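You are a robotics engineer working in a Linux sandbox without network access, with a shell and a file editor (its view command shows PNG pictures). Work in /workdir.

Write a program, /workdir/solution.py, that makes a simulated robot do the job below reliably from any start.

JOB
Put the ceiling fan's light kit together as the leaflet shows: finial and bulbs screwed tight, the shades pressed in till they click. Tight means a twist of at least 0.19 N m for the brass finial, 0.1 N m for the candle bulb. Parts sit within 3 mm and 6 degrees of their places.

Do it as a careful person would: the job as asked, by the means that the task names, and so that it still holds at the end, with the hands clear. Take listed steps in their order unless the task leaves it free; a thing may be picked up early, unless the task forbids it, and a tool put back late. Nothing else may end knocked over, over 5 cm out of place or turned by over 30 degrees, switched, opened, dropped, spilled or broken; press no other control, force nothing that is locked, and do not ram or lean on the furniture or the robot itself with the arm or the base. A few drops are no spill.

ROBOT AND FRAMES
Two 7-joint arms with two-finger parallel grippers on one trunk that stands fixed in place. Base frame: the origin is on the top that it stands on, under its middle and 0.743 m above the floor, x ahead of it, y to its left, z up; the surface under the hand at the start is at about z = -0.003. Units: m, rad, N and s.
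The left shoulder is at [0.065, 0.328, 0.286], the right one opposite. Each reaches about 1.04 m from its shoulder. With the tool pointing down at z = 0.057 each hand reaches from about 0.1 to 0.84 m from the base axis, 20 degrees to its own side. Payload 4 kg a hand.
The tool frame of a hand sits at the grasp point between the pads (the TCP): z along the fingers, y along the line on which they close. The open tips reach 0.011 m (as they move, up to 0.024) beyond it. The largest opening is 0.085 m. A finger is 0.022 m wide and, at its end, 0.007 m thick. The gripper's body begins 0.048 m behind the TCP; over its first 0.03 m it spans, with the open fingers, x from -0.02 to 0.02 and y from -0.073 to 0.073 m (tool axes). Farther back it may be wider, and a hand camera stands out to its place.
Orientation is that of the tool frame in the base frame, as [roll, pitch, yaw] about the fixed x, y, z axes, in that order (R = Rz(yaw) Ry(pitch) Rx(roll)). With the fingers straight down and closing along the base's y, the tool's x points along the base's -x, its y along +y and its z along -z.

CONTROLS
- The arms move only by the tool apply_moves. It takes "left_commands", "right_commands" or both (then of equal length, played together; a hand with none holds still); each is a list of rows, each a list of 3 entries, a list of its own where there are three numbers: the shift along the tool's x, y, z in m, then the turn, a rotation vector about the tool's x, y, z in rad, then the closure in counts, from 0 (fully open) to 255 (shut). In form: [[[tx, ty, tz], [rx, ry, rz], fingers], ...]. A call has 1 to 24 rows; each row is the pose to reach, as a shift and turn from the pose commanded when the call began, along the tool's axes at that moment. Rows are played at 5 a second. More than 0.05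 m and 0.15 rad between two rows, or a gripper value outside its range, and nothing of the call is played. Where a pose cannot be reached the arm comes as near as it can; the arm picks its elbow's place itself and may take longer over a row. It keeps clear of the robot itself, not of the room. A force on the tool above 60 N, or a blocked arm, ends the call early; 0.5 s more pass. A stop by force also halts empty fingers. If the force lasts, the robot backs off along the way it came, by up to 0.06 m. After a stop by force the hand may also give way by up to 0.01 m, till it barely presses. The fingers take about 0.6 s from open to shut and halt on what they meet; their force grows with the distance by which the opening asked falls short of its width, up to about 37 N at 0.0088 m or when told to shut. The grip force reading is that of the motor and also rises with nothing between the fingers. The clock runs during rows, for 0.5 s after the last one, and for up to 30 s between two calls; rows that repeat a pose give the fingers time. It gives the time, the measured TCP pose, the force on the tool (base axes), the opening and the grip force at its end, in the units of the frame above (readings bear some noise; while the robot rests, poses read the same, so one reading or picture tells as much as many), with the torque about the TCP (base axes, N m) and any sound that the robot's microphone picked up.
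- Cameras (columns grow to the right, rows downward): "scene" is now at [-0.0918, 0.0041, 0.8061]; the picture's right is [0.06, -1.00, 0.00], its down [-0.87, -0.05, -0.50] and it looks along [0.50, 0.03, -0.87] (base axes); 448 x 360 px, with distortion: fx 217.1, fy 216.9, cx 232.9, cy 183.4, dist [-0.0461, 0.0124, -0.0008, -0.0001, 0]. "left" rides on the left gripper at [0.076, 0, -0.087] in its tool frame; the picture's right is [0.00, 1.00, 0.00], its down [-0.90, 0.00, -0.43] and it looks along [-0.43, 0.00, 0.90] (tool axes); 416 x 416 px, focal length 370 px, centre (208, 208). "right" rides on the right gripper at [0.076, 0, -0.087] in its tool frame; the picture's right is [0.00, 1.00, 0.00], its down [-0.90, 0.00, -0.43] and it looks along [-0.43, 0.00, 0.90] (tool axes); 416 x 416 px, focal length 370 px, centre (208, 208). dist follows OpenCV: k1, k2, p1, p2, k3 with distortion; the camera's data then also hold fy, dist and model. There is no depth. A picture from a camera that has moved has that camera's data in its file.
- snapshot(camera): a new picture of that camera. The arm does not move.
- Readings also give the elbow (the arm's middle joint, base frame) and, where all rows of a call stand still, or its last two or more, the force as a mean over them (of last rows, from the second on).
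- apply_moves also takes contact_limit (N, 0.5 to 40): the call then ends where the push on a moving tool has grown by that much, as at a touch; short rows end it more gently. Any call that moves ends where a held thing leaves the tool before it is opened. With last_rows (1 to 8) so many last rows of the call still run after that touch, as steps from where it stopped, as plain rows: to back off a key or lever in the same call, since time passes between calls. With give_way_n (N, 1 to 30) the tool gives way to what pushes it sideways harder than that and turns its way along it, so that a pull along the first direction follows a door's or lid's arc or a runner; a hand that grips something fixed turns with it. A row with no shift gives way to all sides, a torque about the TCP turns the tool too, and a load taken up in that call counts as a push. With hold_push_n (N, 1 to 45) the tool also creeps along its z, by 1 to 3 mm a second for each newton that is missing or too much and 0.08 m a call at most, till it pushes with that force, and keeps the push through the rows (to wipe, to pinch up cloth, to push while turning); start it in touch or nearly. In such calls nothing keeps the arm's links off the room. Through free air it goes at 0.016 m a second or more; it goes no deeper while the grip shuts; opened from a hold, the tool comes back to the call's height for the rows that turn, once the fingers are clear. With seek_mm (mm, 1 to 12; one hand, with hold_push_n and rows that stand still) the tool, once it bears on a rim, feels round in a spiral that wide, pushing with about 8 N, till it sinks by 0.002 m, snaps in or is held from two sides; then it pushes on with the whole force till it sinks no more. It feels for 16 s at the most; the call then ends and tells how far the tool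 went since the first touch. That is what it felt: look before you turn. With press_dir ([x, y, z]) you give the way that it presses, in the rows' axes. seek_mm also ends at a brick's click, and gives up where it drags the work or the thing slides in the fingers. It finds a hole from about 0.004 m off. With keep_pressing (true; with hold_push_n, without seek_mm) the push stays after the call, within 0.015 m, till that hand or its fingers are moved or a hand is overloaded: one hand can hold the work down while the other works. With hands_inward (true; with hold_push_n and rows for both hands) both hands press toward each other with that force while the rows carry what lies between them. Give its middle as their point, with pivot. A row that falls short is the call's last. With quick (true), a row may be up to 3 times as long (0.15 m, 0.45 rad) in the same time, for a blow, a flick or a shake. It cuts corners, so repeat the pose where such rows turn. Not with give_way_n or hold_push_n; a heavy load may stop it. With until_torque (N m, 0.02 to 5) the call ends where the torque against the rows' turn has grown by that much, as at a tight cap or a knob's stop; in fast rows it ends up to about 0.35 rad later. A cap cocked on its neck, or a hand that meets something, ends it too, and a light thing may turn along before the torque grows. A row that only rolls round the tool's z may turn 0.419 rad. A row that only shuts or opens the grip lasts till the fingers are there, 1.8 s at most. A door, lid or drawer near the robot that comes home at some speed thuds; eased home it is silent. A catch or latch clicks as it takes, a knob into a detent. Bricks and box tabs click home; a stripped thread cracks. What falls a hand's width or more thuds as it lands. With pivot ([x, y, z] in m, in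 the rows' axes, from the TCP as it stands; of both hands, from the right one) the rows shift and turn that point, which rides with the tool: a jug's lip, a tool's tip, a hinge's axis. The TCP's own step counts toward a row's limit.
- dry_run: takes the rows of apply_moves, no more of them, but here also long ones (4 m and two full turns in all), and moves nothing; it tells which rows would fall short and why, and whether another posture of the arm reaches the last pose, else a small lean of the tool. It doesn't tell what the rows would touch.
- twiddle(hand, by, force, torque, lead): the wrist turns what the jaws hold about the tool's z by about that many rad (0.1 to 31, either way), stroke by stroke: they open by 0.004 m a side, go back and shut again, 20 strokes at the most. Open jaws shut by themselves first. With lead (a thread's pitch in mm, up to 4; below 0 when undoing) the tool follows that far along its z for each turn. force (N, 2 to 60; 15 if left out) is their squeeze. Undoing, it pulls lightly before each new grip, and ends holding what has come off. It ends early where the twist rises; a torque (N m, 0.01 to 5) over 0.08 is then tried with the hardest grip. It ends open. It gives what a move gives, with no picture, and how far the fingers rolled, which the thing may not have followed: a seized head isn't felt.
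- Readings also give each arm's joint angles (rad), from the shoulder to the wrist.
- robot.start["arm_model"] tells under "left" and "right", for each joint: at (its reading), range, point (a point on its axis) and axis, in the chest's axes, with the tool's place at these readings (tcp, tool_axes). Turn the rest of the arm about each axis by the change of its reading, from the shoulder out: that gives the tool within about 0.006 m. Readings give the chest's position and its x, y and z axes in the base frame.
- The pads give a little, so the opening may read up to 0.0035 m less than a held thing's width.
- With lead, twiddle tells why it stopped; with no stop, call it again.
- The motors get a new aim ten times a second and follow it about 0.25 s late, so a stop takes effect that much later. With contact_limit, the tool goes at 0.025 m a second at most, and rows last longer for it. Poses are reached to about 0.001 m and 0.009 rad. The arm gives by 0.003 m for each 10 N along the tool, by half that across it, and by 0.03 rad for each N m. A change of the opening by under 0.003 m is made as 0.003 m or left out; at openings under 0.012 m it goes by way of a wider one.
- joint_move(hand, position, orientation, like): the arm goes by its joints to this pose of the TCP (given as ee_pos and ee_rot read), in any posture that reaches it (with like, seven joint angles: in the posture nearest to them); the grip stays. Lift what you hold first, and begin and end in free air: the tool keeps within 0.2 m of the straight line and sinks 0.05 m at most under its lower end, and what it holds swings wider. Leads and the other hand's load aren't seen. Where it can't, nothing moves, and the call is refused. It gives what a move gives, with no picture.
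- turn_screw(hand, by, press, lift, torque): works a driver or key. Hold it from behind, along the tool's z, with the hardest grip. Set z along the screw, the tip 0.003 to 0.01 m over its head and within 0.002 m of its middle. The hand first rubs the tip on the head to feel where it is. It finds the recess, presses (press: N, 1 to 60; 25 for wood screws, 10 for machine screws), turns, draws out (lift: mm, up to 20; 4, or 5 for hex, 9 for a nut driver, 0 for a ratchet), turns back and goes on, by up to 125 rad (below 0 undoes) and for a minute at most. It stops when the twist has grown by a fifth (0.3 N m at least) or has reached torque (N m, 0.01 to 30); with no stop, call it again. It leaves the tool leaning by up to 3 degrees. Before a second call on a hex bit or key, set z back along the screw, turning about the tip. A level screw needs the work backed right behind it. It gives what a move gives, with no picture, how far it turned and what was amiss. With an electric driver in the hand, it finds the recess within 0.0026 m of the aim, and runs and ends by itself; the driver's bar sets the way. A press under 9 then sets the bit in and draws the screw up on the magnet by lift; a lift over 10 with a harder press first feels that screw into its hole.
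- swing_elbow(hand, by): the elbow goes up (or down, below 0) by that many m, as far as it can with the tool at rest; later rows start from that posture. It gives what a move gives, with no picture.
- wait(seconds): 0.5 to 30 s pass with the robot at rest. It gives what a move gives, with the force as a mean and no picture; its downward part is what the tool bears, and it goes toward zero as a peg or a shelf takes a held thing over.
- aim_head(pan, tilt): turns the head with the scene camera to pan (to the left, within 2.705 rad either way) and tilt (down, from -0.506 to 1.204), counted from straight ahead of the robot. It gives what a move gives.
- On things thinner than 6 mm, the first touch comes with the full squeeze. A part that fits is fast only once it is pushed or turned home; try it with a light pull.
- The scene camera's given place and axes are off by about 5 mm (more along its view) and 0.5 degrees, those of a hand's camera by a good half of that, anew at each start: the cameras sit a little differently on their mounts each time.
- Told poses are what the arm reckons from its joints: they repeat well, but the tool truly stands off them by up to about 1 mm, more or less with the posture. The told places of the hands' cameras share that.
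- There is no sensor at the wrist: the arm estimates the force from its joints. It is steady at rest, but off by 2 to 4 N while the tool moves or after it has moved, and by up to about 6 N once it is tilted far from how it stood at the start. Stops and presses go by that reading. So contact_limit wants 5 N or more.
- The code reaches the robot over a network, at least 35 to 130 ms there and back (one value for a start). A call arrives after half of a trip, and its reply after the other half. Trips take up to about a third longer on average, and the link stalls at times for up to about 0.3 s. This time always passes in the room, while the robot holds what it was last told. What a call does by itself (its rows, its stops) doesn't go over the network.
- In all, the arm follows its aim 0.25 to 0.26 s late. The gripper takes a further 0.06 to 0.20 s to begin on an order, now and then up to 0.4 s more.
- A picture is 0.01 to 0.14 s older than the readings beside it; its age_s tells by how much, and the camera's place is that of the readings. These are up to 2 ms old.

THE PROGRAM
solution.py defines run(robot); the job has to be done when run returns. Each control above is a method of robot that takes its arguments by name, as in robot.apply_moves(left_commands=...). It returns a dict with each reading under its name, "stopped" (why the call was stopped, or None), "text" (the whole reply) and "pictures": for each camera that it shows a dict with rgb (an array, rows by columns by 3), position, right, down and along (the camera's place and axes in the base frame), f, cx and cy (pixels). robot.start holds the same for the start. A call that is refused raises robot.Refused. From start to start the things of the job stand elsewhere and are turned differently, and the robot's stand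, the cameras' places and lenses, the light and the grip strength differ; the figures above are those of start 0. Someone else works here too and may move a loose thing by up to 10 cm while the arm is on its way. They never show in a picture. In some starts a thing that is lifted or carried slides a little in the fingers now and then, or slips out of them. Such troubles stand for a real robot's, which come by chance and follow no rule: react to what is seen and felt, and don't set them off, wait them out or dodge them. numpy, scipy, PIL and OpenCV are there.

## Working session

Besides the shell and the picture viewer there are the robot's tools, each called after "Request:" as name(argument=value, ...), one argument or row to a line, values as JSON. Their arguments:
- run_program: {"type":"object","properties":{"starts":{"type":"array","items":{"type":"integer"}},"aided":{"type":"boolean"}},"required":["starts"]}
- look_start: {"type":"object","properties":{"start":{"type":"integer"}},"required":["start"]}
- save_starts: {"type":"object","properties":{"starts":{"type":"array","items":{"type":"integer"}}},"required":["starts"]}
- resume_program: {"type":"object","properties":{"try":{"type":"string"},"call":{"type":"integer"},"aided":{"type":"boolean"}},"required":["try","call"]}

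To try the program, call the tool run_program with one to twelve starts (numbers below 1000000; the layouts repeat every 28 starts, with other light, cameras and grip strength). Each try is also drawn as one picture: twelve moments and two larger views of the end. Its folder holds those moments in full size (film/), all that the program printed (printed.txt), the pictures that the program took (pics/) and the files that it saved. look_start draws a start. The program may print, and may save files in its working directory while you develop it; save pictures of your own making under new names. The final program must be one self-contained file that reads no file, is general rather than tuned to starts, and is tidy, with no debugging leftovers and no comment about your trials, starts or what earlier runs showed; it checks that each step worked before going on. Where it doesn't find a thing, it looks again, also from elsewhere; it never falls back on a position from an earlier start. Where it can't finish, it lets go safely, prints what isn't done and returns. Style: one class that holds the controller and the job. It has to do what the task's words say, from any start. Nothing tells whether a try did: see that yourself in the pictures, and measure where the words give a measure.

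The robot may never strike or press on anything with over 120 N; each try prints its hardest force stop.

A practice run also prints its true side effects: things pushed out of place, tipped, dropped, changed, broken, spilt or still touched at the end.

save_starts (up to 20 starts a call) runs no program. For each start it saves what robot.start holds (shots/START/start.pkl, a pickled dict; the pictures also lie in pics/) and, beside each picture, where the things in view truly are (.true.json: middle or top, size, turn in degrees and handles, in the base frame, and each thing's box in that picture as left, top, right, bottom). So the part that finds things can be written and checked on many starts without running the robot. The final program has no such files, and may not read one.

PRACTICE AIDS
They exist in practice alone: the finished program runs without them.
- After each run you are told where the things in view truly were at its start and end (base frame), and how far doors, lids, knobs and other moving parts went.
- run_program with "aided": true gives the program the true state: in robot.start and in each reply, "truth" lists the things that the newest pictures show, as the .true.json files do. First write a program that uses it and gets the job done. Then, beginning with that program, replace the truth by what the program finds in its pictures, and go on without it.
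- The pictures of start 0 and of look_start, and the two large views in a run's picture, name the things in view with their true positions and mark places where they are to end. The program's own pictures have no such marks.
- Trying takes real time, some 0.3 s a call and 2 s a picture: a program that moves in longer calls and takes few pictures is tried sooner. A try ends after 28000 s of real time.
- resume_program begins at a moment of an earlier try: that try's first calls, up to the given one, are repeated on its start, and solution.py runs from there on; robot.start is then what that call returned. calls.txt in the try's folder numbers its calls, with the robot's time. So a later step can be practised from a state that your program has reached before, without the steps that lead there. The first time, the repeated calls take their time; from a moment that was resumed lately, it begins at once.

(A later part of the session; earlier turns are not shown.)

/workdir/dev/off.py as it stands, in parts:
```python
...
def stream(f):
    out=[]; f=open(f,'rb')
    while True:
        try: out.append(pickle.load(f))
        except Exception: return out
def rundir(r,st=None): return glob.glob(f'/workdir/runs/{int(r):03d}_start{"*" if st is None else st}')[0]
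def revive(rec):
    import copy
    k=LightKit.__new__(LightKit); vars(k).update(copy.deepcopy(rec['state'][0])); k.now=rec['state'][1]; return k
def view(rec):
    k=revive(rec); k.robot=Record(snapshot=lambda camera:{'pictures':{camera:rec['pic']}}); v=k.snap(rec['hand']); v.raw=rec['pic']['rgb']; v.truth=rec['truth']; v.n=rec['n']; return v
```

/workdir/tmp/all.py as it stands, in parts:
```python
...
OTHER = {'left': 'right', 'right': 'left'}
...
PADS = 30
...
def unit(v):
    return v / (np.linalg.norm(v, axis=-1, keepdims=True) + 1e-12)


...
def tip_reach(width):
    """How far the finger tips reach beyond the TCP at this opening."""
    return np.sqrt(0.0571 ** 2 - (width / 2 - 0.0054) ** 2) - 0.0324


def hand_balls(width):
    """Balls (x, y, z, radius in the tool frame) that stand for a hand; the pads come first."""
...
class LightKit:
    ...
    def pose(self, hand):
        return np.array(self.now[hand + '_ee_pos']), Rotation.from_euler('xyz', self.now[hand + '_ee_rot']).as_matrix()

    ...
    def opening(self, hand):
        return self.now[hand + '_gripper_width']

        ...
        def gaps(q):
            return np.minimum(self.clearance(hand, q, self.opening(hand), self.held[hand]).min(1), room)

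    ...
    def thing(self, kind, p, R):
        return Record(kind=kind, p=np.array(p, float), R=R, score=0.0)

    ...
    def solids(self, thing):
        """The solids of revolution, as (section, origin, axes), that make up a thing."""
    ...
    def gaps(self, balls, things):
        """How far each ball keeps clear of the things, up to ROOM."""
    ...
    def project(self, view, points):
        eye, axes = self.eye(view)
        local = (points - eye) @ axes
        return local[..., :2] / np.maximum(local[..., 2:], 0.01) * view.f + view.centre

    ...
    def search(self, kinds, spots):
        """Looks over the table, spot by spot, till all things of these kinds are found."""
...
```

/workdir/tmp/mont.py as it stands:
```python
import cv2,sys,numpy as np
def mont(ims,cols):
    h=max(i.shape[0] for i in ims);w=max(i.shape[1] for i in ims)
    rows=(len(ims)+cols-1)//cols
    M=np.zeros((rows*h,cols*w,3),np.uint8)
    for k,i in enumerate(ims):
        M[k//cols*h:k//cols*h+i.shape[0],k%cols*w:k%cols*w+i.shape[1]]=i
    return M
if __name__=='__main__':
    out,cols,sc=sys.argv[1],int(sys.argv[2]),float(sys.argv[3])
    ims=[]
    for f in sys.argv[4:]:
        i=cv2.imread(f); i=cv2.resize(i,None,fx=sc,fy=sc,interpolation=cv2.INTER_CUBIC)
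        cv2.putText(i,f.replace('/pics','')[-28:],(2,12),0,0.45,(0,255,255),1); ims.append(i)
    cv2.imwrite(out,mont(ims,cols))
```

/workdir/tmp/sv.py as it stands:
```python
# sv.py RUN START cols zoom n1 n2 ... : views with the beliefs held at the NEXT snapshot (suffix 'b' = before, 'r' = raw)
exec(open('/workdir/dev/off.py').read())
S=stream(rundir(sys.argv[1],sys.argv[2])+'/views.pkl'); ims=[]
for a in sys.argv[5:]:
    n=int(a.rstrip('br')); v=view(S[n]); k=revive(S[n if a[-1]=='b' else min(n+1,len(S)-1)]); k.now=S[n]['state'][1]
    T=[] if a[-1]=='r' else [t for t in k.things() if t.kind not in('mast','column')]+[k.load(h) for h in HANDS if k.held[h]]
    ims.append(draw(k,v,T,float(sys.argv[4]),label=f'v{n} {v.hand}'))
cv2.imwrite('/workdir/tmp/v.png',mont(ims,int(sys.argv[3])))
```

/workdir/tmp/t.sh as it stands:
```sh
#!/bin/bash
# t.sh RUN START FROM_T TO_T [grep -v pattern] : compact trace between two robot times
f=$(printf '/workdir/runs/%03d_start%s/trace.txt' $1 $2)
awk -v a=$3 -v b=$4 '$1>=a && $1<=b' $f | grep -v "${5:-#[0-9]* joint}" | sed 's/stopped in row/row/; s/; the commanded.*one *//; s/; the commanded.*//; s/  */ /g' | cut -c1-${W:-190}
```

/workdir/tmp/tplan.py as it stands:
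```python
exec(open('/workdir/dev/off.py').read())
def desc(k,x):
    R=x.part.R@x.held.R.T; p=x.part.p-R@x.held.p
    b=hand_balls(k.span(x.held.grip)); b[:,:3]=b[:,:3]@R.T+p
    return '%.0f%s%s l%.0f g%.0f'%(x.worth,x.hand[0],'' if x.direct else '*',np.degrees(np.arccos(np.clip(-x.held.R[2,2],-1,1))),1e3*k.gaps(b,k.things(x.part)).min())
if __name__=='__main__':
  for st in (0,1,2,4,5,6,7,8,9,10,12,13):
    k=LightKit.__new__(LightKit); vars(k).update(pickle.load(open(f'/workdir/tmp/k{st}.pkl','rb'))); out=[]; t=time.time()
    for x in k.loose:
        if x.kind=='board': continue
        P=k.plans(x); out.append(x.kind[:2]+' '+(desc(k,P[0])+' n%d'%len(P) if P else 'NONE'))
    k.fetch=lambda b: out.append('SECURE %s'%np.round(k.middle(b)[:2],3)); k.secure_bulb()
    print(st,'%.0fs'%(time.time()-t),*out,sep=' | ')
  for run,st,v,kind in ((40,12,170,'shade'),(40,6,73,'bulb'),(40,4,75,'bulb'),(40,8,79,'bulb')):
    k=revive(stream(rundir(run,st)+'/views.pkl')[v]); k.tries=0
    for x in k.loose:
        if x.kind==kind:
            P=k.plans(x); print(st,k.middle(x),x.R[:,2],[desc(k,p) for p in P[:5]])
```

```bash
cd /workdir && tmp/t.sh 44 6 875 901; echo; tmp/t.sh 44 6 1085 1295 '#[0-9]* joint\|fitter'
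```

```text
 875.8 76 snap right v70 [0.245 0.118 0.197] [ 0.81 0.27 -0.52]
 875.8 77 refit <fitter [0.4825 0.1046 0.0426] [0.79 0.61 0. ] 0.73 err[ 0.5 0.4 -8.6]> [v69 v70] True
 875.8 77 gauge <bulb [0.4267 0.1777 0.0837] [-0.01 0. 1. ] 0.76 err[-0.7 0.3 -0.7]> 1 [v69 v70] -> True
 875.8 77 STEP at call 351 scale 0.980 table -0.0072
 875.8 77 plans <bulb [0.2709 0.1934 0.0143] [ 0.76 -0.65 0.05] 0.80 err[ 0.1 -0.4 -0.3]> 8 [plan(2.7 right direct=True z=[-0.35 0.41 -0.85] lean=55)]
 875.8 77 plans <bulb [0.3231 0.2034 0.0141] [ 0.92 -0.39 0.05] 0.82 err[ 0.9 -0.4 -0.1]> 12 [plan(4.5 right direct=True z=[-0.25 0.36 -0.9 ] lean=65)]
 875.8 77 >fetch <bulb [0.3231 0.2034 0.0141] [ 0.92 -0.39 0.05] 0.82 err[ 0.9 -0.4 -0.1]>
 875.8 78 plans <bulb [0.3231 0.2034 0.0141] [ 0.92 -0.39 0.05] 0.82 err[ 0.9 -0.4 -0.1]> 12 [plan(4.6 right direct=True z=[-0.25 0.36 -0.9 ] lean=65)]
 883.0 78 snap right v71 [0.428 0.17 0.207] [-0.47 0.15 -0.87]
 886.8 78 snap right v72 [0.197 0.296 0.173] [ 0.56 -0.41 -0.72]
 886.8 78 refit <board [ 0.2857 0.221 -0.002 ] [1. 0.01 0. ] 0.79 err[ 0.3 -0. 5. ]> [v71 v72] True
 886.8 78 refit <bulb [0.2705 0.1941 0.0145] [ 0.77 -0.64 0.07] 0.77 err[ 0.5 -1.1 -0.5]> [v71 v72] True
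 886.8 78 refit <bulb [0.3231 0.2039 0.0142] [ 0.93 -0.37 0.06] 0.79 err[ 0.9 -0.9 -0.2]> [v71 v72] True
 886.8 79 refit <bulb [0.323 0.2039 0.0143] [ 0.93 -0.37 0.06] 0.78 err[ 1. -0.9 -0.3]> [v71 v72] True
 886.8 79 plans <bulb [0.323 0.2039 0.0143] [ 0.93 -0.37 0.06] 0.78 err[ 1. -0.9 -0.3]> 10 [plan(3.8 right direct=True z=[-0.26 0.35 -0.9 ] lean=65)]
 889.1 79 #356 apply r [0.2775, 0.2359, 0.1156] F[0.7, -2.3, 0.1] M-0.03 w0.036 rows2 
 893.7 79 snap right v73 [0.301 0.164 0.189] [ 0.15 0.22 -0.96]
 893.7 79 refit <bulb [0.323 0.2037 0.0147] [ 0.92 -0.38 0.06] 0.81 err[ 1. -0.7 -0.7]> [v71 v72 v73] True
 894.7 79 #359 apply r [0.3429, 0.1801, 0.0714] F[0.0, -1.3, 2.1] M-0.15 w0.036 rows1 
 897.2 79 #360 apply r [0.3345, 0.1925, 0.0388] F[0.2, -1.9, 2.9] M0.04 w0.036 rows10 row 10 (right hand): the force on the tool changed by as much as was asked
 897.2 79 off [ 2.5 -3.2 8.3]
 897.9 79 #361 apply r [0.3355, 0.1927, 0.0421] F[0.0, -1.6, 0.4] M-0.31 w0.036 rows1 
 899.0 79 #362 apply r [0.335, 0.1942, 0.0392] F[0.6, -1.5, 2.2] M-0.08 w0.036 rows3 row 3 (right hand): the force on the tool changed by as much as was asked
 899.0 79 off [ 2.3 -3.3 8.2]
 899.7 79 #363 apply r [0.3345, 0.1897, 0.0411] F[1.0, -1.6, 0.3] M-0.2 w0.036 rows1 
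 900.8 79 #364 apply r [0.3334, 0.1906, 0.0388] F[1.5, -2.7, 1.6] M-0.15 w0.036 rows3 row 2 (right hand): the force on the tool changed by as much as was asked
 900.8 79 off [ 2.1 -3.3 8.8]
 900.8 79 !fetch RuntimeError('the fingers did not get round the bulb')
 900.8 79 >take_stock
 900.8 79 >withdraw
 900.8 79 >let_go right 0.0360

1085.7 88 snap left v88 [0.54 0.219 0.198] [ 0. -0.85 -0.52]
1085.7 89 gauge <bulb [0.5375 0.0306 0.0844] [ 0.01 -0.01 1. ] 0.76 err[ 1.5 0.4 -1.4]> 3 [v87 v88] -> True
1085.7 89 STEP at call 443 scale 0.980 table -0.0072
1085.7 89 >fetch <bulb [0.3217 0.1987 0.0145] [ 0.92 -0.39 0.05] 0.76 err[-1.7 3.3 -1.5]>
1085.7 89 plans <bulb [0.3217 0.1987 0.0145] [ 0.92 -0.39 0.05] 0.76 err[-1.7 3.3 -1.5]> 13 [plan(2.3 right direct=True z=[-0.3 0.26 -0.92] lean=65)]
1106.6 90 #447 apply r [0.3485, 0.1344, 0.105] F[0.8, -3.1, 2.6] M-0.09 w0.0847 rows2 
1106.6 90 snap right v89 [0.321 0.046 0.173] [-0. 0.7 -0.72]
1118.6 90 snap right v90 [0.23 0.324 0.172] [ 0.41 -0.56 -0.72]
1118.6 90 refit <board [ 0.2821 0.22 -0.002 ] [ 1. -0.01 0. ] 0.77 err[-0.1 0. 5. ]> [v89 v90] True
1118.6 90 refit <bulb [0.3194 0.2021 0.0138] [ 0.91 -0.4 0.06] 0.77 err[ 0.6 -0.1 -0.8]> [v89 v90] True
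1118.6 90 refit <bulb [0.3193 0.2022 0.0138] [ 0.91 -0.4 0.06] 0.77 err[ 0.7 -0.2 -0.8]> [v89 v90] True
1118.6 91 plans <bulb [0.3193 0.2022 0.0138] [ 0.91 -0.4 0.06] 0.77 err[ 0.7 -0.2 -0.8]> 10 [plan(5.6 right direct=True z=[-0.39 0.4 -0.83] lean=55)]
1120.8 91 #452 apply r [0.2881, 0.2427, 0.115] F[0.4, -1.0, 1.2] M0.08 w0.0364 rows2 
1126.4 91 snap right v91 [0.319 0.153 0.191] [ 0.01 0.27 -0.96]
1126.4 91 refit <bulb [0.3194 0.2021 0.0141] [ 0.91 -0.4 0.06] 0.78 err[ 0.6 -0.1 -1.1]> [v89 v90 v91] True
1127.4 91 #455 apply r [0.3455, 0.1761, 0.0674] F[1.6, -2.3, 2.5] M0.03 w0.0364 rows1 
1127.4 91 off [ 0.5 0. -0.7]
1129.8 91 #456 apply r [0.3297, 0.1913, 0.0386] F[0.0, -0.4, 3.3] M-0.02 w0.0364 rows9 row 9 (right hand): the force on the tool changed by as much as was asked
1129.8 91 off [ 2.7 -2.8 7.6]
1130.7 91 #457 apply r [0.3341, 0.1905, 0.0404] F[0.8, -2.0, 2.3] M-0.03 w0.0364 rows1 
1130.7 91 off [ 1.7 -0.8 -0.5]
1132.0 91 #458 apply r [0.3315, 0.1928, 0.0385] F[0.9, -1.7, 3.1] M-0.1 w0.0364 rows3 row 3 (right hand): the force on the tool changed by as much as was asked
1132.0 91 off [ 3.7 -3.1 7. ]
1132.7 91 #459 apply r [0.3305, 0.1872, 0.0396] F[2.0, -1.5, 1.8] M-0.1 w0.0364 rows1 
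1133.9 91 #460 apply r [0.3304, 0.1881, 0.0387] F[0.8, -2.6, 2.5] M0.01 w0.0364 rows3 row 3 (right hand): the force on the tool changed by as much as was asked
1133.9 91 off [ 4.1 -4.2 8.2]
1133.9 91 !fetch RuntimeError('the fingers did not get round the bulb')
1133.9 91 >take_stock
1133.9 91 >withdraw
1133.9 91 >let_go right 0.0364
1135.2 91 #461 apply r [0.354, 0.163, 0.088] F[0.0, 0.5, 1.5] M-0.01 w0.0364 rows4 
1135.2 91 off [-0. -1. -0.3]
1151.1 91 snap left v92 [0.412 0.199 0.487] [ 0.16 -0.21 -0.96]
1159.7 91 snap left v93 [ 0.482 -0.122 0.442] [-0. 0.5 -0.87]
1164.8 91 STEP at call 468 scale 0.980 table -0.0072
1164.8 91 >search [bulb] [..]
1169.0 92 snap left v94 [0.384 0.291 0.446] [-0.22 -0.15 -0.96]
1173.5 92 snap left v95 [0.09 0.081 0.401] [ 0.4 0.29 -0.87]
1173.5 92 refit <board [ 0.2806 0.2175 -0.0021] [ 1. -0.02 0. ] 0.79 err[0.4 0.5 5.1]> [v94 v95] True
1173.5 94 found <bulb [0.3168 0.1985 0.0141] [ 0.91 -0.41 0.08] 0.72 err[ 1.2 0.5 -0.1]>
1181.2 94 >fetch <bulb [0.3168 0.1985 0.0141] [ 0.91 -0.41 0.08] 0.72 err[ 1.2 0.5 -0.1]>
1181.2 95 plans <bulb [0.3168 0.1985 0.0141] [ 0.91 -0.41 0.08] 0.72 err[ 1.2 0.5 -0.1]> 14 [plan(1.2 right direct=True z=[-0.27 0.25 -0.93] lean=65)]
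1198.7 95 #477 apply r [0.3621, 0.1452, 0.1047] F[-0.3, -1.9, 2.3] M0.0 w0.0851 rows2 
1198.7 95 snap right v96 [0.363 0.053 0.174] [-0.22 0.66 -0.72]
1210.0 95 snap right v97 [0.225 0.325 0.173] [ 0.4 -0.56 -0.72]
1210.0 95 refit <board [ 0.2807 0.2182 -0.0019] [ 1. -0.02 0. ] 0.77 err[ 0.3 -0.2 4.9]> [v96 v97] True
1210.0 96 refit <bulb [0.3174 0.1995 0.014 ] [ 0.91 -0.4 0.06] 0.78 err[ 0.6 -0.5 -0. ]> [v96 v97] True
1210.0 96 refit <bulb [0.3174 0.1995 0.014 ] [ 0.91 -0.4 0.06] 0.78 err[ 0.6 -0.5 -0. ]> [v96 v97] True
1210.0 96 plans <bulb [0.3174 0.1995 0.014 ] [ 0.91 -0.4 0.06] 0.78 err[ 0.6 -0.5 -0. ]> 16 [plan(2.5 right direct=True z=[-0.4 0.4 -0.82] lean=55)]
1212.3 96 #482 apply r [0.2834, 0.2431, 0.1155] F[0.1, -1.6, 0.2] M0.04 w0.0367 rows2 
1218.0 96 snap right v98 [0.319 0.149 0.191] [-0. 0.28 -0.96]
1218.0 96 refit <bulb [0.3173 0.1994 0.0144] [ 0.91 -0.4 0.06] 0.78 err[ 0.7 -0.4 -0.4]> [v96 v97 v98] True
1218.8 96 #485 apply r [0.3431, 0.1734, 0.0679] F[1.4, -2.5, 2.1] M-0.14 w0.0367 rows1 
1221.3 96 #486 apply r [0.3278, 0.1887, 0.0386] F[0.6, -1.1, 2.7] M-0.1 w0.0367 rows9 row 9 (right hand): the force on the tool changed by as much as was asked
1221.3 96 off [ 2.9 -2.6 7.4]
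1222.1 96 #487 apply r [0.3308, 0.1873, 0.0404] F[0.7, -0.9, 1.4] M-0.16 w0.0367 rows1 
1222.1 96 off [ 0.6 -1.2 -0.6]
1223.3 96 #488 apply r [0.3288, 0.1903, 0.0386] F[-0.1, -1.8, 2.5] M-0.12 w0.0367 rows3 row 3 (right hand): the force on the tool changed by as much as was asked
1223.3 96 off [ 3.1 -2.8 6.9]
1224.0 96 #489 apply r [0.3285, 0.1845, 0.0399] F[1.2, 0.2, 1.7] M0.01 w0.0367 rows1 
1225.2 96 #490 apply r [0.3283, 0.1848, 0.0388] F[1.1, -1.1, 2.8] M-0.06 w0.0367 rows3 row 3 (right hand): the force on the tool changed by as much as was asked
1225.2 96 off [ 4.1 -4.8 8.1]
1225.2 96 !fetch RuntimeError('the fingers did not get round the bulb')
1225.2 96 >take_stock
1225.2 96 >withdraw
1225.2 96 >let_go right 0.0367
1226.1 96 #491 apply r [0.3283, 0.1849, 0.0388] F[1.0, -1.2, 2.1] M-0.03 w0.0367 rows2 
1227.8 96 #492 apply r [0.3524, 0.1597, 0.0883] F[0.4, -1.9, 0.4] M-0.21 w0.0367 rows5 
1227.8 96 off [ 0.4 -0.9 -0. ]
1236.1 96 snap left v99 [0.367 0.065 0.487] [ 0.25 0.08 -0.96]
1240.3 97 snap left v100 [0.668 0.357 0.377] [-0.41 -0.56 -0.72]
1243.5 97 STEP at call 499 scale 0.980 table -0.0072
1243.5 97 >search [bulb] [..]
1248.7 97 snap left v101 [0.353 0.316 0.447] [-0.15 -0.22 -0.96]
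1253.3 97 snap left v102 [ 0.277 -0.02 0.401] [ 0. 0.5 -0.87]
1253.3 97 refit <board [ 0.2802 0.2142 -0.0017] [ 1. -0.03 0. ] 0.76 err[-0.2 -0.2 4.7]> [v101 v102] True
1253.3 100 found <bulb [0.3167 0.1948 0.0148] [ 0.91 -0.41 0.08] 0.73 err[ 0.3 1.2 -0.8]>
1260.4 100 >fetch <bulb [0.3167 0.1948 0.0148] [ 0.91 -0.41 0.08] 0.73 err[ 0.3 1.2 -0.8]>
1260.4 100 plans <bulb [0.3167 0.1948 0.0148] [ 0.91 -0.41 0.08] 0.73 err[ 0.3 1.2 -0.8]> 13 [plan(3.4 left direct=True z=[-0.23 0.36 -0.91] lean=65)]
1269.2 101 snap left v103 [0.316 0.349 0.175] [ 0. -0.69 -0.72]
1278.0 101 snap left v104 [0.316 0.038 0.174] [-0. 0.7 -0.71]
1278.0 101 refit <board [ 0.2797 0.2137 -0.0015] [ 1. -0.03 0. ] 0.73 err[0.3 0.3 4.5]> [v103 v104] True
1278.0 101 refit <bulb [0.3163 0.1949 0.0154] [ 0.91 -0.4 0.05] 0.75 err[ 0.7 1.1 -1.4]> [v103 v104] True
1278.0 101 refit <bulb [0.3163 0.1949 0.0154] [ 0.91 -0.4 0.05] 0.74 err[ 0.7 1.1 -1.4]> [v103 v104] True
1278.0 102 plans <bulb [0.3163 0.1949 0.0154] [ 0.91 -0.4 0.05] 0.74 err[ 0.7 1.1 -1.4]> 9 [plan(7.2 left direct=True z=[-0.25 0.37 -0.9 ] lean=65)]
1280.4 102 #510 apply l [0.3158, 0.1392, 0.1159] F[3.5, 0.1, -0.4] M0.22 w0.0367 rows2 
1287.4 102 snap left v105 [0.292 0.153 0.189] [ 0.16 0.21 -0.96]
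1287.4 102 refit <bulb [0.3161 0.1947 0.0154] [ 0.91 -0.41 0.06] 0.77 err[ 0.9 1.3 -1.4]> [v103 v104 v105] True
1288.3 102 #513 apply l [0.3357, 0.1702, 0.0709] F[3.9, -1.6, 1.5] M0.28 w0.0367 rows1 
1290.8 102 #514 apply l [0.3269, 0.1836, 0.0389] F[4.2, -0.5, 2.2] M0.3 w0.0367 rows10 row 10 (left hand): the force on the tool changed by as much as was asked
1290.8 102 off [ 2.4 -3.3 9. ]
1291.5 102 #515 apply l [0.3288, 0.1835, 0.0417] F[5.3, -1.9, -0.3] M0.23 w0.0367 rows1 
1292.7 102 #516 apply l [0.3272, 0.1852, 0.0391] F[3.4, -1.2, 1.1] M0.18 w0.0367 rows3 row 3 (left hand): the force on the tool changed by as much as was asked
1292.7 102 off [ 1.9 -3.5 8.7]
1293.5 102 #517 apply l [0.3274, 0.18, 0.0404] F[4.5, -0.5, 0.1] M0.05 w0.0367 rows1 
1293.5 102 off [ 0.6 -0.5 -0.2]
1294.6 102 #518 apply l [0.3268, 0.1804, 0.0391] F[3.0, 0.3, 1.3] M0.17 w0.0367 rows3 row 3 (left hand): the force on the tool changed by as much as was asked
1294.6 102 off [ 3.1 -4.7 9.8]
1294.6 102 !fetch RuntimeError('the fingers did not get round the bulb')
1294.6 102 >take_stock
1294.6 102 >withdraw
1294.6 102 >let_go left 0.0367
```

```bash
cd /workdir && python tmp/sv.py 44 6 3 1.5 89r 90r 91r 89 90 91b
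```

```text
(no output)
```

View /workdir/tmp/v.png

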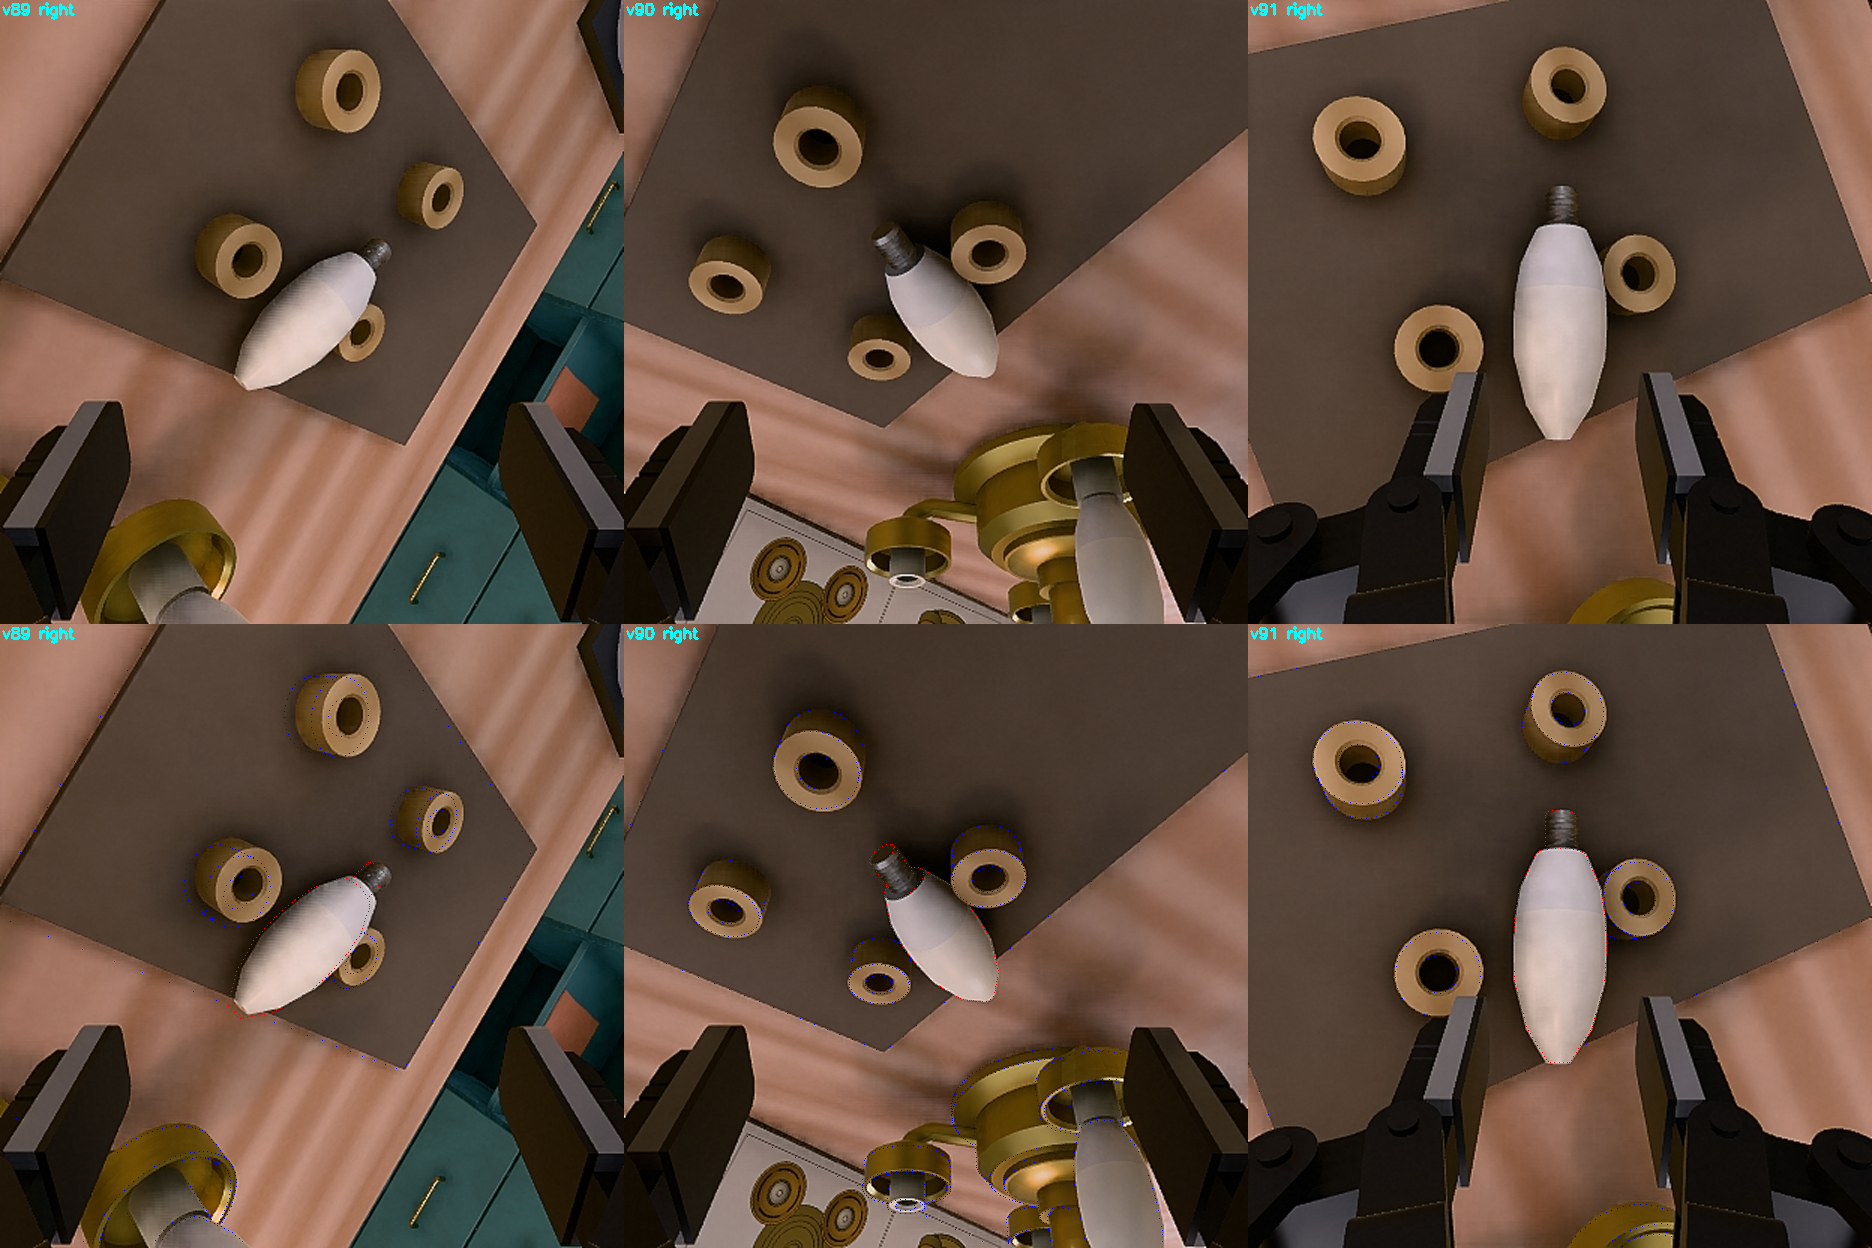

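```bash
cd /workdir && cat dev/off.py && cat > tmp/box.py <<'E'
exec(open('/workdir/dev/off.py').read())
import re
S=stream(rundir(44,6)+'/views.pkl')
L=open(rundir(44,6)+'/trace.txt').read().split('\n')
last=None
for l in L:
    m=re.search(r'snap (\w+) v(\d+)',l)
    if m: last=int(m[2]); hand=m[1]
    if 'changed by as much' in l and float(l.split()[0])>880:
        k=revive(S[last]); k.now=S[last]['state'][1]
        if k.held[hand] or k.held[OTHER[hand]]: continue
        p=np.array(eval(re.search(r'apply \w (\[.*?\])',l)[1])); w=float(re.search(r' w([\d.]+)',l)[1]); R=k.pose(hand)[1]
        if p[2]>0.06: continue
        board=[t for t in k.loose if t.kind=='board']; bulb=[t for t in k.loose if t.kind=='bulb']
        out=[]
        for side in(-1,1):
            g=np.stack(np.meshgrid(np.linspace(-.011,.011,23),side*(w/2+np.linspace(0,.007,8)),tip_reach(w)-np.linspace(0,.02,21)),-1).reshape(-1,3)
            B=np.column_stack([p+g@R.T,0*g[:,0]]); d=k.gaps(B,board); i=d.argmin()
            B2=B.copy(); B2[:,:3]+=0.008*R[:,2]
            hb=hand_balls(w)[:PADS]; hb=hb[np.sign(hb[:,1])==side]; H=np.column_stack([p+0.008*R[:,2]+hb[:,:3]@R.T,hb[:,3]])
            out.append('%5.1f at %s deep %5.1f balls %5.1f bulb %4.1f'%(d[i]*1e3,np.round((g[i]-[0,side*w/2,tip_reach(w)])*1e3),k.gaps(B2,board).min()*1e3,k.gaps(H,board).min()*1e3,k.gaps(B,bulb).min()*1e3))
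        print(l.split()[0],hand[0],last,' | '.join(out))
E
python tmp/box.py
```

```text
"""offline helpers"""
import pickle,json,glob,time,sys,os
os.environ['OMP_NUM_THREADS']='1'; os.environ['OPENBLAS_NUM_THREADS']='1'
sys.path.insert(0,'/workdir/tmp')
from mont import mont
_src=''.join(open(f).read() for f in sorted(glob.glob('/workdir/src/*.py'))); open('/workdir/tmp/all.py','w').write(_src)
exec(compile(_src,'/workdir/tmp/all.py','exec'))
cv2.setNumThreads(1)
np.set_printoptions(precision=4,suppress=True,linewidth=170)
STARTS=[0,1,2,4,5,6,7,8,9,10,12,13]
def truth(st): return json.load(open(f'/workdir/shots/{st}/pics/000_scene.true.json'))['things']
def bare():
    k=LightKit.__new__(LightKit); k.scale=1.0; k.mounted={}; k.mount={c:np.zeros(6) for c in ('left','right','scene')}; k.table=0.0; k.loose=[]; k.fitter=None; k.leaflet=None
    return k
def dev(k,v):
    if 'tool' in v:
        b=hand_balls(v.get('width',0.085)); b[:,:3]=b[:,:3]@v['tool'][1].T+v['tool'][0]
    else: b=np.zeros((0,4))
    w=k.develop(v['cam'],v,b); w.tag=v['tag']; w.raw=v['rgb']; w.truth=v.get('truth'); return w
def load(st,run='008'):
    k=bare(); T=truth(st); k.scale=T[0]['size'][0]/0.185; k.table=T[0]['foot_top_z'][0]
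    k.fitter=k.thing('fitter',np.r_[T[0]['centre'][:2],k.table],turn(UP*np.radians(T[0]['yaw']+45)))
    return k,[dev(k,v) for v in pickle.load(open(f'/workdir/runs/{run}_start{st}/views.pkl','rb'))],T
def draw(k,view,things,z=2,crop=None,size=None,label=''):
    im=cv2.resize(view.raw[...,::-1],None,fx=z,fy=z,interpolation=cv2.INTER_CUBIC)
    for t in things:
        _,px,_=k.contour(t,view,things,3)
        for u in (px+0.5)*z-0.5: cv2.circle(im,(int(round(u[0])),int(round(u[1]))),1 if z>=2 else 0,{'bulb':(0,0,255),'holder':(0,255,0)}.get(t.kind,(255,0,0)),-1)
    if crop is not None:
        c=(k.project(view,crop[0])+0.5)*z; r=int(crop[1]*view.f/np.linalg.norm(view.at-crop[0])*z)
        im=cv2.getRectSubPix(im,(2*r,2*r),(float(c[0]),float(c[1])))
    if size: im=cv2.resize(im,(size,size),interpolation=cv2.INTER_AREA)
    cv2.putText(im,label,(2,14),0,0.5,(255,255,0),2)
    return im
FLAT=[0.01,0.01,0.01,0,0,0.1]
def stream(f):
    out=[]; f=open(f,'rb')
    while True:
        try: out.append(pickle.load(f))
        except Exception: return out
def rundir(r,st=None): return glob.glob(f'/workdir/runs/{int(r):03d}_start{"*" if st is None else st}')[0]
def revive(rec):
    import copy
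    k=LightKit.__new__(LightKit); vars(k).update(copy.deepcopy(rec['state'][0])); k.now=rec['state'][1]; return k
def view(rec):
    k=revive(rec); k.robot=Record(snapshot=lambda camera:{'pictures':{camera:rec['pic']}}); v=k.snap(rec['hand']); v.raw=rec['pic']['rgb']; v.truth=rec['truth']; v.n=rec['n']; return v
897.2 r 73   0.6 at [-6. -7. -5.] deep   0.6 balls   1.1 bulb  2.7 |  12.4 at [4. 3. 0.] deep   4.4 balls   4.6 bulb  2.7
899.0 r 73   2.4 at [-6. -7. -5.] deep   2.4 balls   2.8 bulb  0.9 |  12.3 at [4. 1. 0.] deep   4.3 balls   4.3 bulb  4.5
900.8 r 73  -1.2 at [-8. -7. -4.] deep  -1.2 balls  -1.1 bulb  4.8 |  12.8 at [4. 5. 0.] deep   4.8 balls   4.8 bulb  0.7
967.6 l 78   1.3 at [ 2. -7.  0.] deep   1.0 balls   2.0 bulb  1.9 |  22.8 at [-11.   0.   0.] deep  18.0 balls  19.8 bulb  1.5
1129.8 r 91   0.9 at [-10.  -7.  -7.] deep   0.9 balls   1.7 bulb  2.3 |  11.7 at [-4.  5.  0.] deep   3.7 balls   3.8 bulb  3.2
1132.0 r 91   2.9 at [-9. -7. -7.] deep   2.9 balls   3.6 bulb  0.4 |  11.7 at [-2.  2.  0.] deep   3.7 balls   3.7 bulb  5.2
1133.9 r 91  -1.4 at [-10.  -7.  -5.] deep  -1.4 balls  -1.2 bulb  5.1 |  13.3 at [-2.  7.  0.] deep   5.3 balls   5.1 bulb  0.8
1221.3 r 98   0.5 at [-10.  -7.  -7.] deep   0.5 balls   1.3 bulb  2.3 |  11.6 at [-4.  5.  0.] deep   3.6 balls   3.9 bulb  3.4
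1223.3 r 98   2.2 at [-9. -7. -7.] deep   2.2 balls   3.1 bulb  0.5 |  11.4 at [-4.  3.  0.] deep   3.4 balls   3.8 bulb  5.2
1225.2 r 98  -2.3 at [-10.  -7.  -4.] deep  -2.3 balls  -2.4 bulb  5.7 |  13.6 at [-3.  7.  0.] deep   5.6 balls   5.6 bulb  0.4
1290.8 l 105   0.4 at [-7. -7. -6.] deep   0.4 balls   1.0 bulb  2.9 |  11.8 at [3. 3. 0.] deep   3.8 balls   3.8 bulb  2.9
1292.7 l 105   1.9 at [-7. -7. -6.] deep   1.9 balls   2.6 bulb  1.2 |  11.5 at [3. 1. 0.] deep   3.5 balls   3.3 bulb  4.4
1294.6 l 105  -2.0 at [-7. -7. -3.] deep  -2.0 balls  -1.9 bulb  5.9 |  13.2 at [4. 6. 0.] deep   5.2 balls   5.1 bulb  0.3
1377.5 r 112   1.6 at [-9. -7. -7.] deep   1.6 balls   2.3 bulb  2.6 |  12.1 at [-4.  4.  0.] deep   4.1 balls   4.3 bulb  3.3
1379.5 r 112   3.6 at [-8. -7. -7.] deep   2.7 balls   4.2 bulb  0.6 |  11.5 at [-3.  2.  0.] deep   3.5 balls   3.9 bulb  5.2
1381.4 r 112  -0.4 at [-9. -7. -6.] deep  -0.4 balls   0.1 bulb  4.8 |  12.7 at [-4.  6.  0.] deep   4.7 balls   4.6 bulb  1.2
1463.3 l 119   1.3 at [-9. -7. -7.] deep   1.3 balls   2.2 bulb  1.9 |  11.9 at [-4.  4.  0.] deep   3.9 balls   4.1 bulb  3.5
1465.2 l 119   2.8 at [-10.  -7.  -8.] deep   2.8 balls   3.7 bulb  0.4 |  11.6 at [-4.  2.  0.] deep   3.6 balls   4.0 bulb  5.0
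1467.3 l 119  -1.1 at [-9. -7. -5.] deep  -1.1 balls  -0.7 bulb  4.8 |  12.9 at [-4.  7.  0.] deep   4.9 balls   4.8 bulb  0.9
1531.4 r 126   2.8 at [-9. -7. -7.] deep   2.8 balls   3.5 bulb  1.7 |  11.1 at [-5.  3.  0.] deep   3.1 balls   3.0 bulb  4.1
1533.3 r 126   3.7 at [-6. -7. -5.] deep   3.6 balls   4.2 bulb  1.1 |  12.6 at [-3.  2.  0.] deep   4.6 balls   4.8 bulb  5.1
1535.2 r 126   0.1 at [-7. -7. -5.] deep   0.1 balls   0.6 bulb  4.6 |  12.9 at [-4.  6.  0.] deep   4.9 balls   4.8 bulb  1.5
1616.0 l 133   2.3 at [-4. -7. -5.] deep   2.1 balls   3.0 bulb  2.9 |  11.5 at [3. 2. 0.] deep   3.5 balls   3.3 bulb  2.7
1617.9 l 133   4.6 at [-5. -7. -6.] deep   2.4 balls   3.6 bulb  0.5 |  10.8 at [2. 0. 0.] deep   2.8 balls   2.6 bulb  4.9
1619.8 l 133  -0.0 at [-3. -7. -4.] deep  -0.0 balls   0.5 bulb  5.4 |  12.4 at [3. 5. 0.] deep   4.5 balls   4.6 bulb  0.4
1692.3 l 140   0.8 at [-4. -7. -4.] deep   0.8 balls   1.4 bulb  3.0 |  13.7 at [0. 5. 0.] deep   5.7 balls   5.3 bulb  3.2
1694.3 l 140   1.8 at [-4. -7. -4.] deep   1.8 balls   2.3 bulb  2.0 |  13.7 at [0. 4. 0.] deep   5.7 balls   5.2 bulb  4.2
1696.1 l 140  -0.2 at [-4. -7. -3.] deep  -0.2 balls   0.4 bulb  4.2 |  14.6 at [0. 6. 0.] deep   6.6 balls   6.3 bulb  2.2
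1767.9 l 147  11.8 at [ 4. -4.  0.] deep   3.8 balls   4.2 bulb  3.0 |   1.8 at [ 8.  7. -6.] deep   1.8 balls   2.3 bulb  3.0
1769.7 l 147  12.0 at [ 3. -3.  0.] deep   4.0 balls   4.1 bulb  4.2 |   3.1 at [ 6.  7. -5.] deep   3.1 balls   3.6 bulb  1.8
1771.6 l 147  12.8 at [ 4. -7.  0.] deep   4.8 balls   4.8 bulb  1.0 |  -0.2 at [ 8.  7. -5.] deep  -0.2 balls   0.1 bulb  5.2
1854.3 r 154   2.7 at [-7. -7. -6.] deep   2.7 balls   3.3 bulb  2.3 |  12.0 at [-7.  5.  0.] deep   4.0 balls   3.6 bulb  3.4
1856.3 r 154   5.2 at [-7. -7. -7.] deep   4.0 balls   5.6 bulb -0.2 |  11.1 at [-8.  3.  0.] deep   3.1 balls   2.6 bulb  5.8
1858.1 r 154   0.8 at [-6. -7. -4.] deep   0.8 balls   1.2 bulb  4.3 |  13.7 at [-7.  7.  0.] deep   5.7 balls   5.7 bulb  1.6
1928.9 r 161   0.6 at [-8. -7. -6.] deep   0.6 balls   1.1 bulb  2.8 |  11.2 at [-5.  6.  0.] deep   3.2 balls   3.7 bulb  2.8
1930.8 r 161   2.9 at [-7. -7. -6.] deep   2.9 balls   3.5 bulb  0.5 |  10.9 at [-5.  4.  0.] deep   2.9 balls   3.0 bulb  5.0
1932.7 r 161  -1.1 at [-7. -7. -4.] deep  -1.1 balls  -0.9 bulb  4.9 |  11.8 at [-5.  7.  0.] deep   3.8 balls   4.2 bulb  0.8
2012.5 l 168   1.4 at [-3. -7. -1.] deep   1.4 balls   2.3 bulb  3.9 |  19.9 at [-10.   4.   0.] deep  11.9 balls  11.5 bulb  3.3
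2014.7 l 168   4.4 at [-3. -7. -8.] deep   1.7 balls   3.6 bulb  0.2 |  13.2 at [-10.   1.   0.] deep   5.2 balls   5.3 bulb  5.5
2016.5 l 168  -1.4 at [-3. -7. -5.] deep  -1.4 balls  -1.2 bulb  6.6 |  14.7 at [-10.   7.   0.] deep   6.7 balls   6.5 bulb -0.7
```

```bash
cd /workdir && cat > tmp/box2.py <<'E'
exec(open('/workdir/dev/off.py').read())
import re
for d in sorted(sum([glob.glob('/workdir/runs/%03d_start*'%int(a)) for a in sys.argv[1:]],[])):
  S=stream(d+'/views.pkl')
  L=open(d+'/trace.txt').read().split('\n')
  last=None; inf=False; ap=[]
  for l in L:
    m=re.search(r'snap (\w+) v(\d+)',l)
    if '>fetch' in l: inf='bulb' in l or 'finial' in l; ap=[]
    if m and inf: last=int(m[2]); hand=m[1]; ap=[]
    if inf and ' apply ' in l: ap.append(l)
    if inf and ('>set_in' in l or '>put_down' in l or '!fetch' in l):
        inf=False
        if len(ap)<2: continue
        ok='!fetch' not in l; l=ap[1]
        k=revive(S[last]); k.now=S[last]['state'][1]
        p=np.array(eval(re.search(r'apply \w (\[.*?\])',l)[1])); w=float(re.search(r' w([\d.]+)',l)[1]); R=k.pose(hand)[1]
        board=[t for t in k.loose if t.kind=='board']
        hol=[k.thing('holder',pp,RR) for b in board for _,pp,RR in k.solids(b)]
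        out=[];mn=1
        for side in(-1,1):
            g=np.stack(np.meshgrid(np.linspace(-.011,.011,23),side*(w/2+np.linspace(0,.007,8)),tip_reach(w)-np.linspace(0,.02,21)),-1).reshape(-1,3)
            B=np.column_stack([p+g@R.T,0*g[:,0]]); dd=k.gaps(B,hol); i=dd.argmin(); mn=min(mn,dd[i])
            out.append('%5.1f at %-14s low %5.1f'%(dd[i]*1e3,np.round((g[i]-[0,side*w/2,tip_reach(w)])*1e3).astype(int),(B[:,2].min()-k.table-0.006)*1e3))
        if mn<0.014 or 'changed' in l: print(d[-11:],l.split()[0],hand[0],last,'ok ' if ok else 'BAD','stop' if 'changed' in l else '    ',len(ap),' | '.join(out))
E
python tmp/box2.py 43 44 | grep -v "044_start6.*BAD"
```

```text
/043_start2 203.1 l 18 ok       4   8.9 at [-11  -7   0]  low   2.4 |  25.0 at [-11   0   0]  low   2.5
043_start36 204.0 l 18 BAD stop 3  25.0 at [-11   0   0]  low   7.9 |   0.4 at [-11   7 -11]  low   8.0
044_start12 515.3 r 40 ok       4  25.0 at [-11   0   0]  low   3.3 |   7.5 at [-11   7 -19]  low   3.4
044_start12 825.2 l 66 ok       4   3.6 at [-11  -3   0]  low  17.1 |   3.5 at [11  7  0]     low   0.8
044_start12 992.6 r 79 ok       4  18.4 at [-11  -7 -14]  low   3.2 |   7.4 at [-11   7   0]  low   9.0
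/044_start2 203.0 l 18 ok       4  12.0 at [-11  -7   0]  low   3.3 |  25.0 at [-11   0   0]  low   3.4
/044_start2 1179.2 r 86 ok       4   9.2 at [11 -6  0]     low   4.2 |   8.8 at [9 7 0]        low   4.5
044_start28 908.0 l 68 ok       4   4.3 at [-2 -1  0]     low  16.4 |   8.3 at [-11   7 -15]  low   0.2
044_start28 1104.7 r 81 ok       4   3.9 at [-1 -3  0]     low  12.7 |  12.4 at [-11   2 -17]  low   0.1
044_start31 695.2 r 51 ok       4  25.0 at [-11   0   0]  low   3.8 |   3.1 at [ 11   7 -11]  low   3.8
044_start33 699.4 r 56 ok       4  25.0 at [-11   0   0]  low   3.0 |  11.1 at [11  7 -2]     low   3.2
044_start33 856.9 l 69 ok       4   4.9 at [-11  -2   0]  low  18.1 |   4.5 at [11  7  0]     low   1.5
044_start36 192.2 r 18 ok       4  25.0 at [-11   0   0]  low   2.7 |   3.9 at [-11   7 -11]  low   8.6
044_start36 889.6 r 71 ok       4  25.0 at [-11   0   0]  low  10.9 |   3.3 at [11  7 -5]     low  11.1
/044_start4 768.4 l 64 ok       4  12.7 at [-11  -7   0]  low   5.2 |   5.8 at [-11   7   0]  low   5.3
/044_start4 930.5 l 77 ok       4   3.9 at [ 11  -7 -17]  low   0.8 |   2.9 at [11  0  0]     low  17.0
044_start41 692.1 r 56 ok       4   8.8 at [ 2 -7  0]     low   5.9 |  12.0 at [11  5  0]     low   4.3
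044_start41 860.8 l 69 ok       4   5.4 at [-11   0   0]  low  21.5 |  25.0 at [-11   0   0]  low   2.2
044_start41 1032.1 r 82 ok       4  25.0 at [-11   0   0]  low   3.6 |   8.7 at [ 11   7 -17]  low   3.8
/044_start6 967.6 l 78 ok  stop 6   1.3 at [ 2 -7  0]     low   6.1 |  25.0 at [-11   0   0]  low  21.3
```

```bash
cd /workdir && cat tmp/tplan2.py; nproc; cat dev/sub.py
```

```text
exec(open('/workdir/tmp/tplan.py').read().split("if __name__")[0])
k=LightKit.__new__(LightKit); vars(k).update(pickle.load(open(f'/workdir/tmp/k1.pkl','rb')))
k.loose=[t for t in k.loose if t.kind=='board']
for h in HANDS:
    arm=k.arms[h]; k.now[h+'_joint angles']=np.array([0.55*np.sign(arm.base[1]),-0.1,0,1.5,0,1.6,0])*arm.axes.sum(1); k.now[h+'_gripper_width']=0.04
def test(kind,xy,heads):
    out=[]
    for a in heads:
        rise,slope={'finial':(0.0133,0),'bulb':(0.0163,0.05),'shade':(0.036,0.18)}[kind]
        R=frame(level(np.radians(a))+slope*UP,UP); x=k.thing(kind,np.r_[xy,k.table+rise]-R[:,2]*k.height(kind)/2,R)
        P=k.plans(x)
        out.append('%s%s'%(desc(k,P[0]),'' if k.route(P[0].hand,P[0].q,0.02) else ' NOWAY') if P else 'NONE')
    print(kind,xy,*out,sep=' | ',flush=True)
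for xy in [(0.088,0.245),(0.064,0.241),(0.135,0.33),(0.13,0.39)]: test('finial',xy,range(0,360,45))
for xy in [(0.05,0.244),(0.02,0.135),(-0.137,0.275),(-0.08,0.15),(0.09,0.03)]: test('bulb',xy,range(0,360,45))
for xy in [(0.79,0.117),(0.9,0.35),(0.7,-0.05)]: test('shade',xy,range(0,360,45))
2
def sub(f,a,b,n=1):
    f='/workdir/src/'+{'a':'a_head','b':'b_arm','c':'c_see','d':'d_find','e':'e_job'}[f]+'.py' if len(f)==1 else f
    s=open(f).read(); assert a in s,(f,a); open(f,'w').write(s.replace(a,b) if n==0 else s.replace(a,b,n))
def redef(f,name,text):
    """replace a whole method"""
    import re
    f='/workdir/src/'+{'a':'a_head','b':'b_arm','c':'c_see','d':'d_find','e':'e_job'}[f]+'.py'
    s=open(f).read(); a=s.index('    def %s('%name); m=re.search(r'\n\n(    def |    @|    # ---|\ndef )',s[a:]); b=a+m.start()+1 if m else len(s)
    open(f,'w').write(s[:a]+text.strip('\n')+'\n'+s[b:] if text else s[:a]+s[b+1:])
```

```bash
cd /workdir && cat > tmp/fing.py <<'E'
exec(open('/workdir/dev/off.py').read())
C=[]
for st in (6,1,2,4):
  S=stream(rundir(44,st)+'/views.pkl')
  for r in S:
    k=revive(r); h=OTHER[r['hand']]; p,R=k.pose(h); at=np.array(r['pic']['position']); d=np.linalg.norm(p-at)
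    if d<0.26 and unit(p-at)@np.array(r['pic']['along'])>0.93: C.append((abs(unit(p-at)@R[:,0]),abs(unit(p-at)@R[:,1]),r,p,R,k.opening(h)))
ims=[]
for c in sorted(C,key=lambda c:-c[0])[:4]+sorted(C,key=lambda c:-c[1])[:2]:
    _,_,r,p,R,w=c; k=revive(r); v=view(r); z=5
    im=cv2.resize((255*(v.raw[...,::-1]/255)**0.55).astype(np.uint8),None,fx=z,fy=z,interpolation=cv2.INTER_CUBIC)
    for s in(-1,1):
      for x in(-.011,.011):
        for y in(0,.007):
          for t in (0,.01,.02,.03,.04):
            u=(k.project(v,p+R@[x,s*(w/2+y),tip_reach(w)-t])+0.5)*z; cv2.circle(im,(int(u[0]),int(u[1])),2,(0,0,255),-1)
    u=(k.project(v,p)+0.5)*z
    ims.append(cv2.getRectSubPix(im,(600,600),(float(u[0]),float(u[1])))); print(c[:2],w)
cv2.imwrite('tmp/v.png',mont(ims,3))
E
python tmp/fing.py
```

```text
(np.float64(0.9911568381836198), np.float64(0.12235927849371664)) 0.0318
(np.float64(0.9827981522057887), np.float64(0.1754492551888847)) 0.0244
(np.float64(0.9784107660633087), np.float64(0.16272211495786962)) 0.0045
(np.float64(0.9769514222502114), np.float64(0.16258850591224985)) 0.0305
(np.float64(0.0792427317310857), np.float64(0.9812605172738931)) 0.0329
(np.float64(0.0723119957953808), np.float64(0.9647025092839886)) 0.0056
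```

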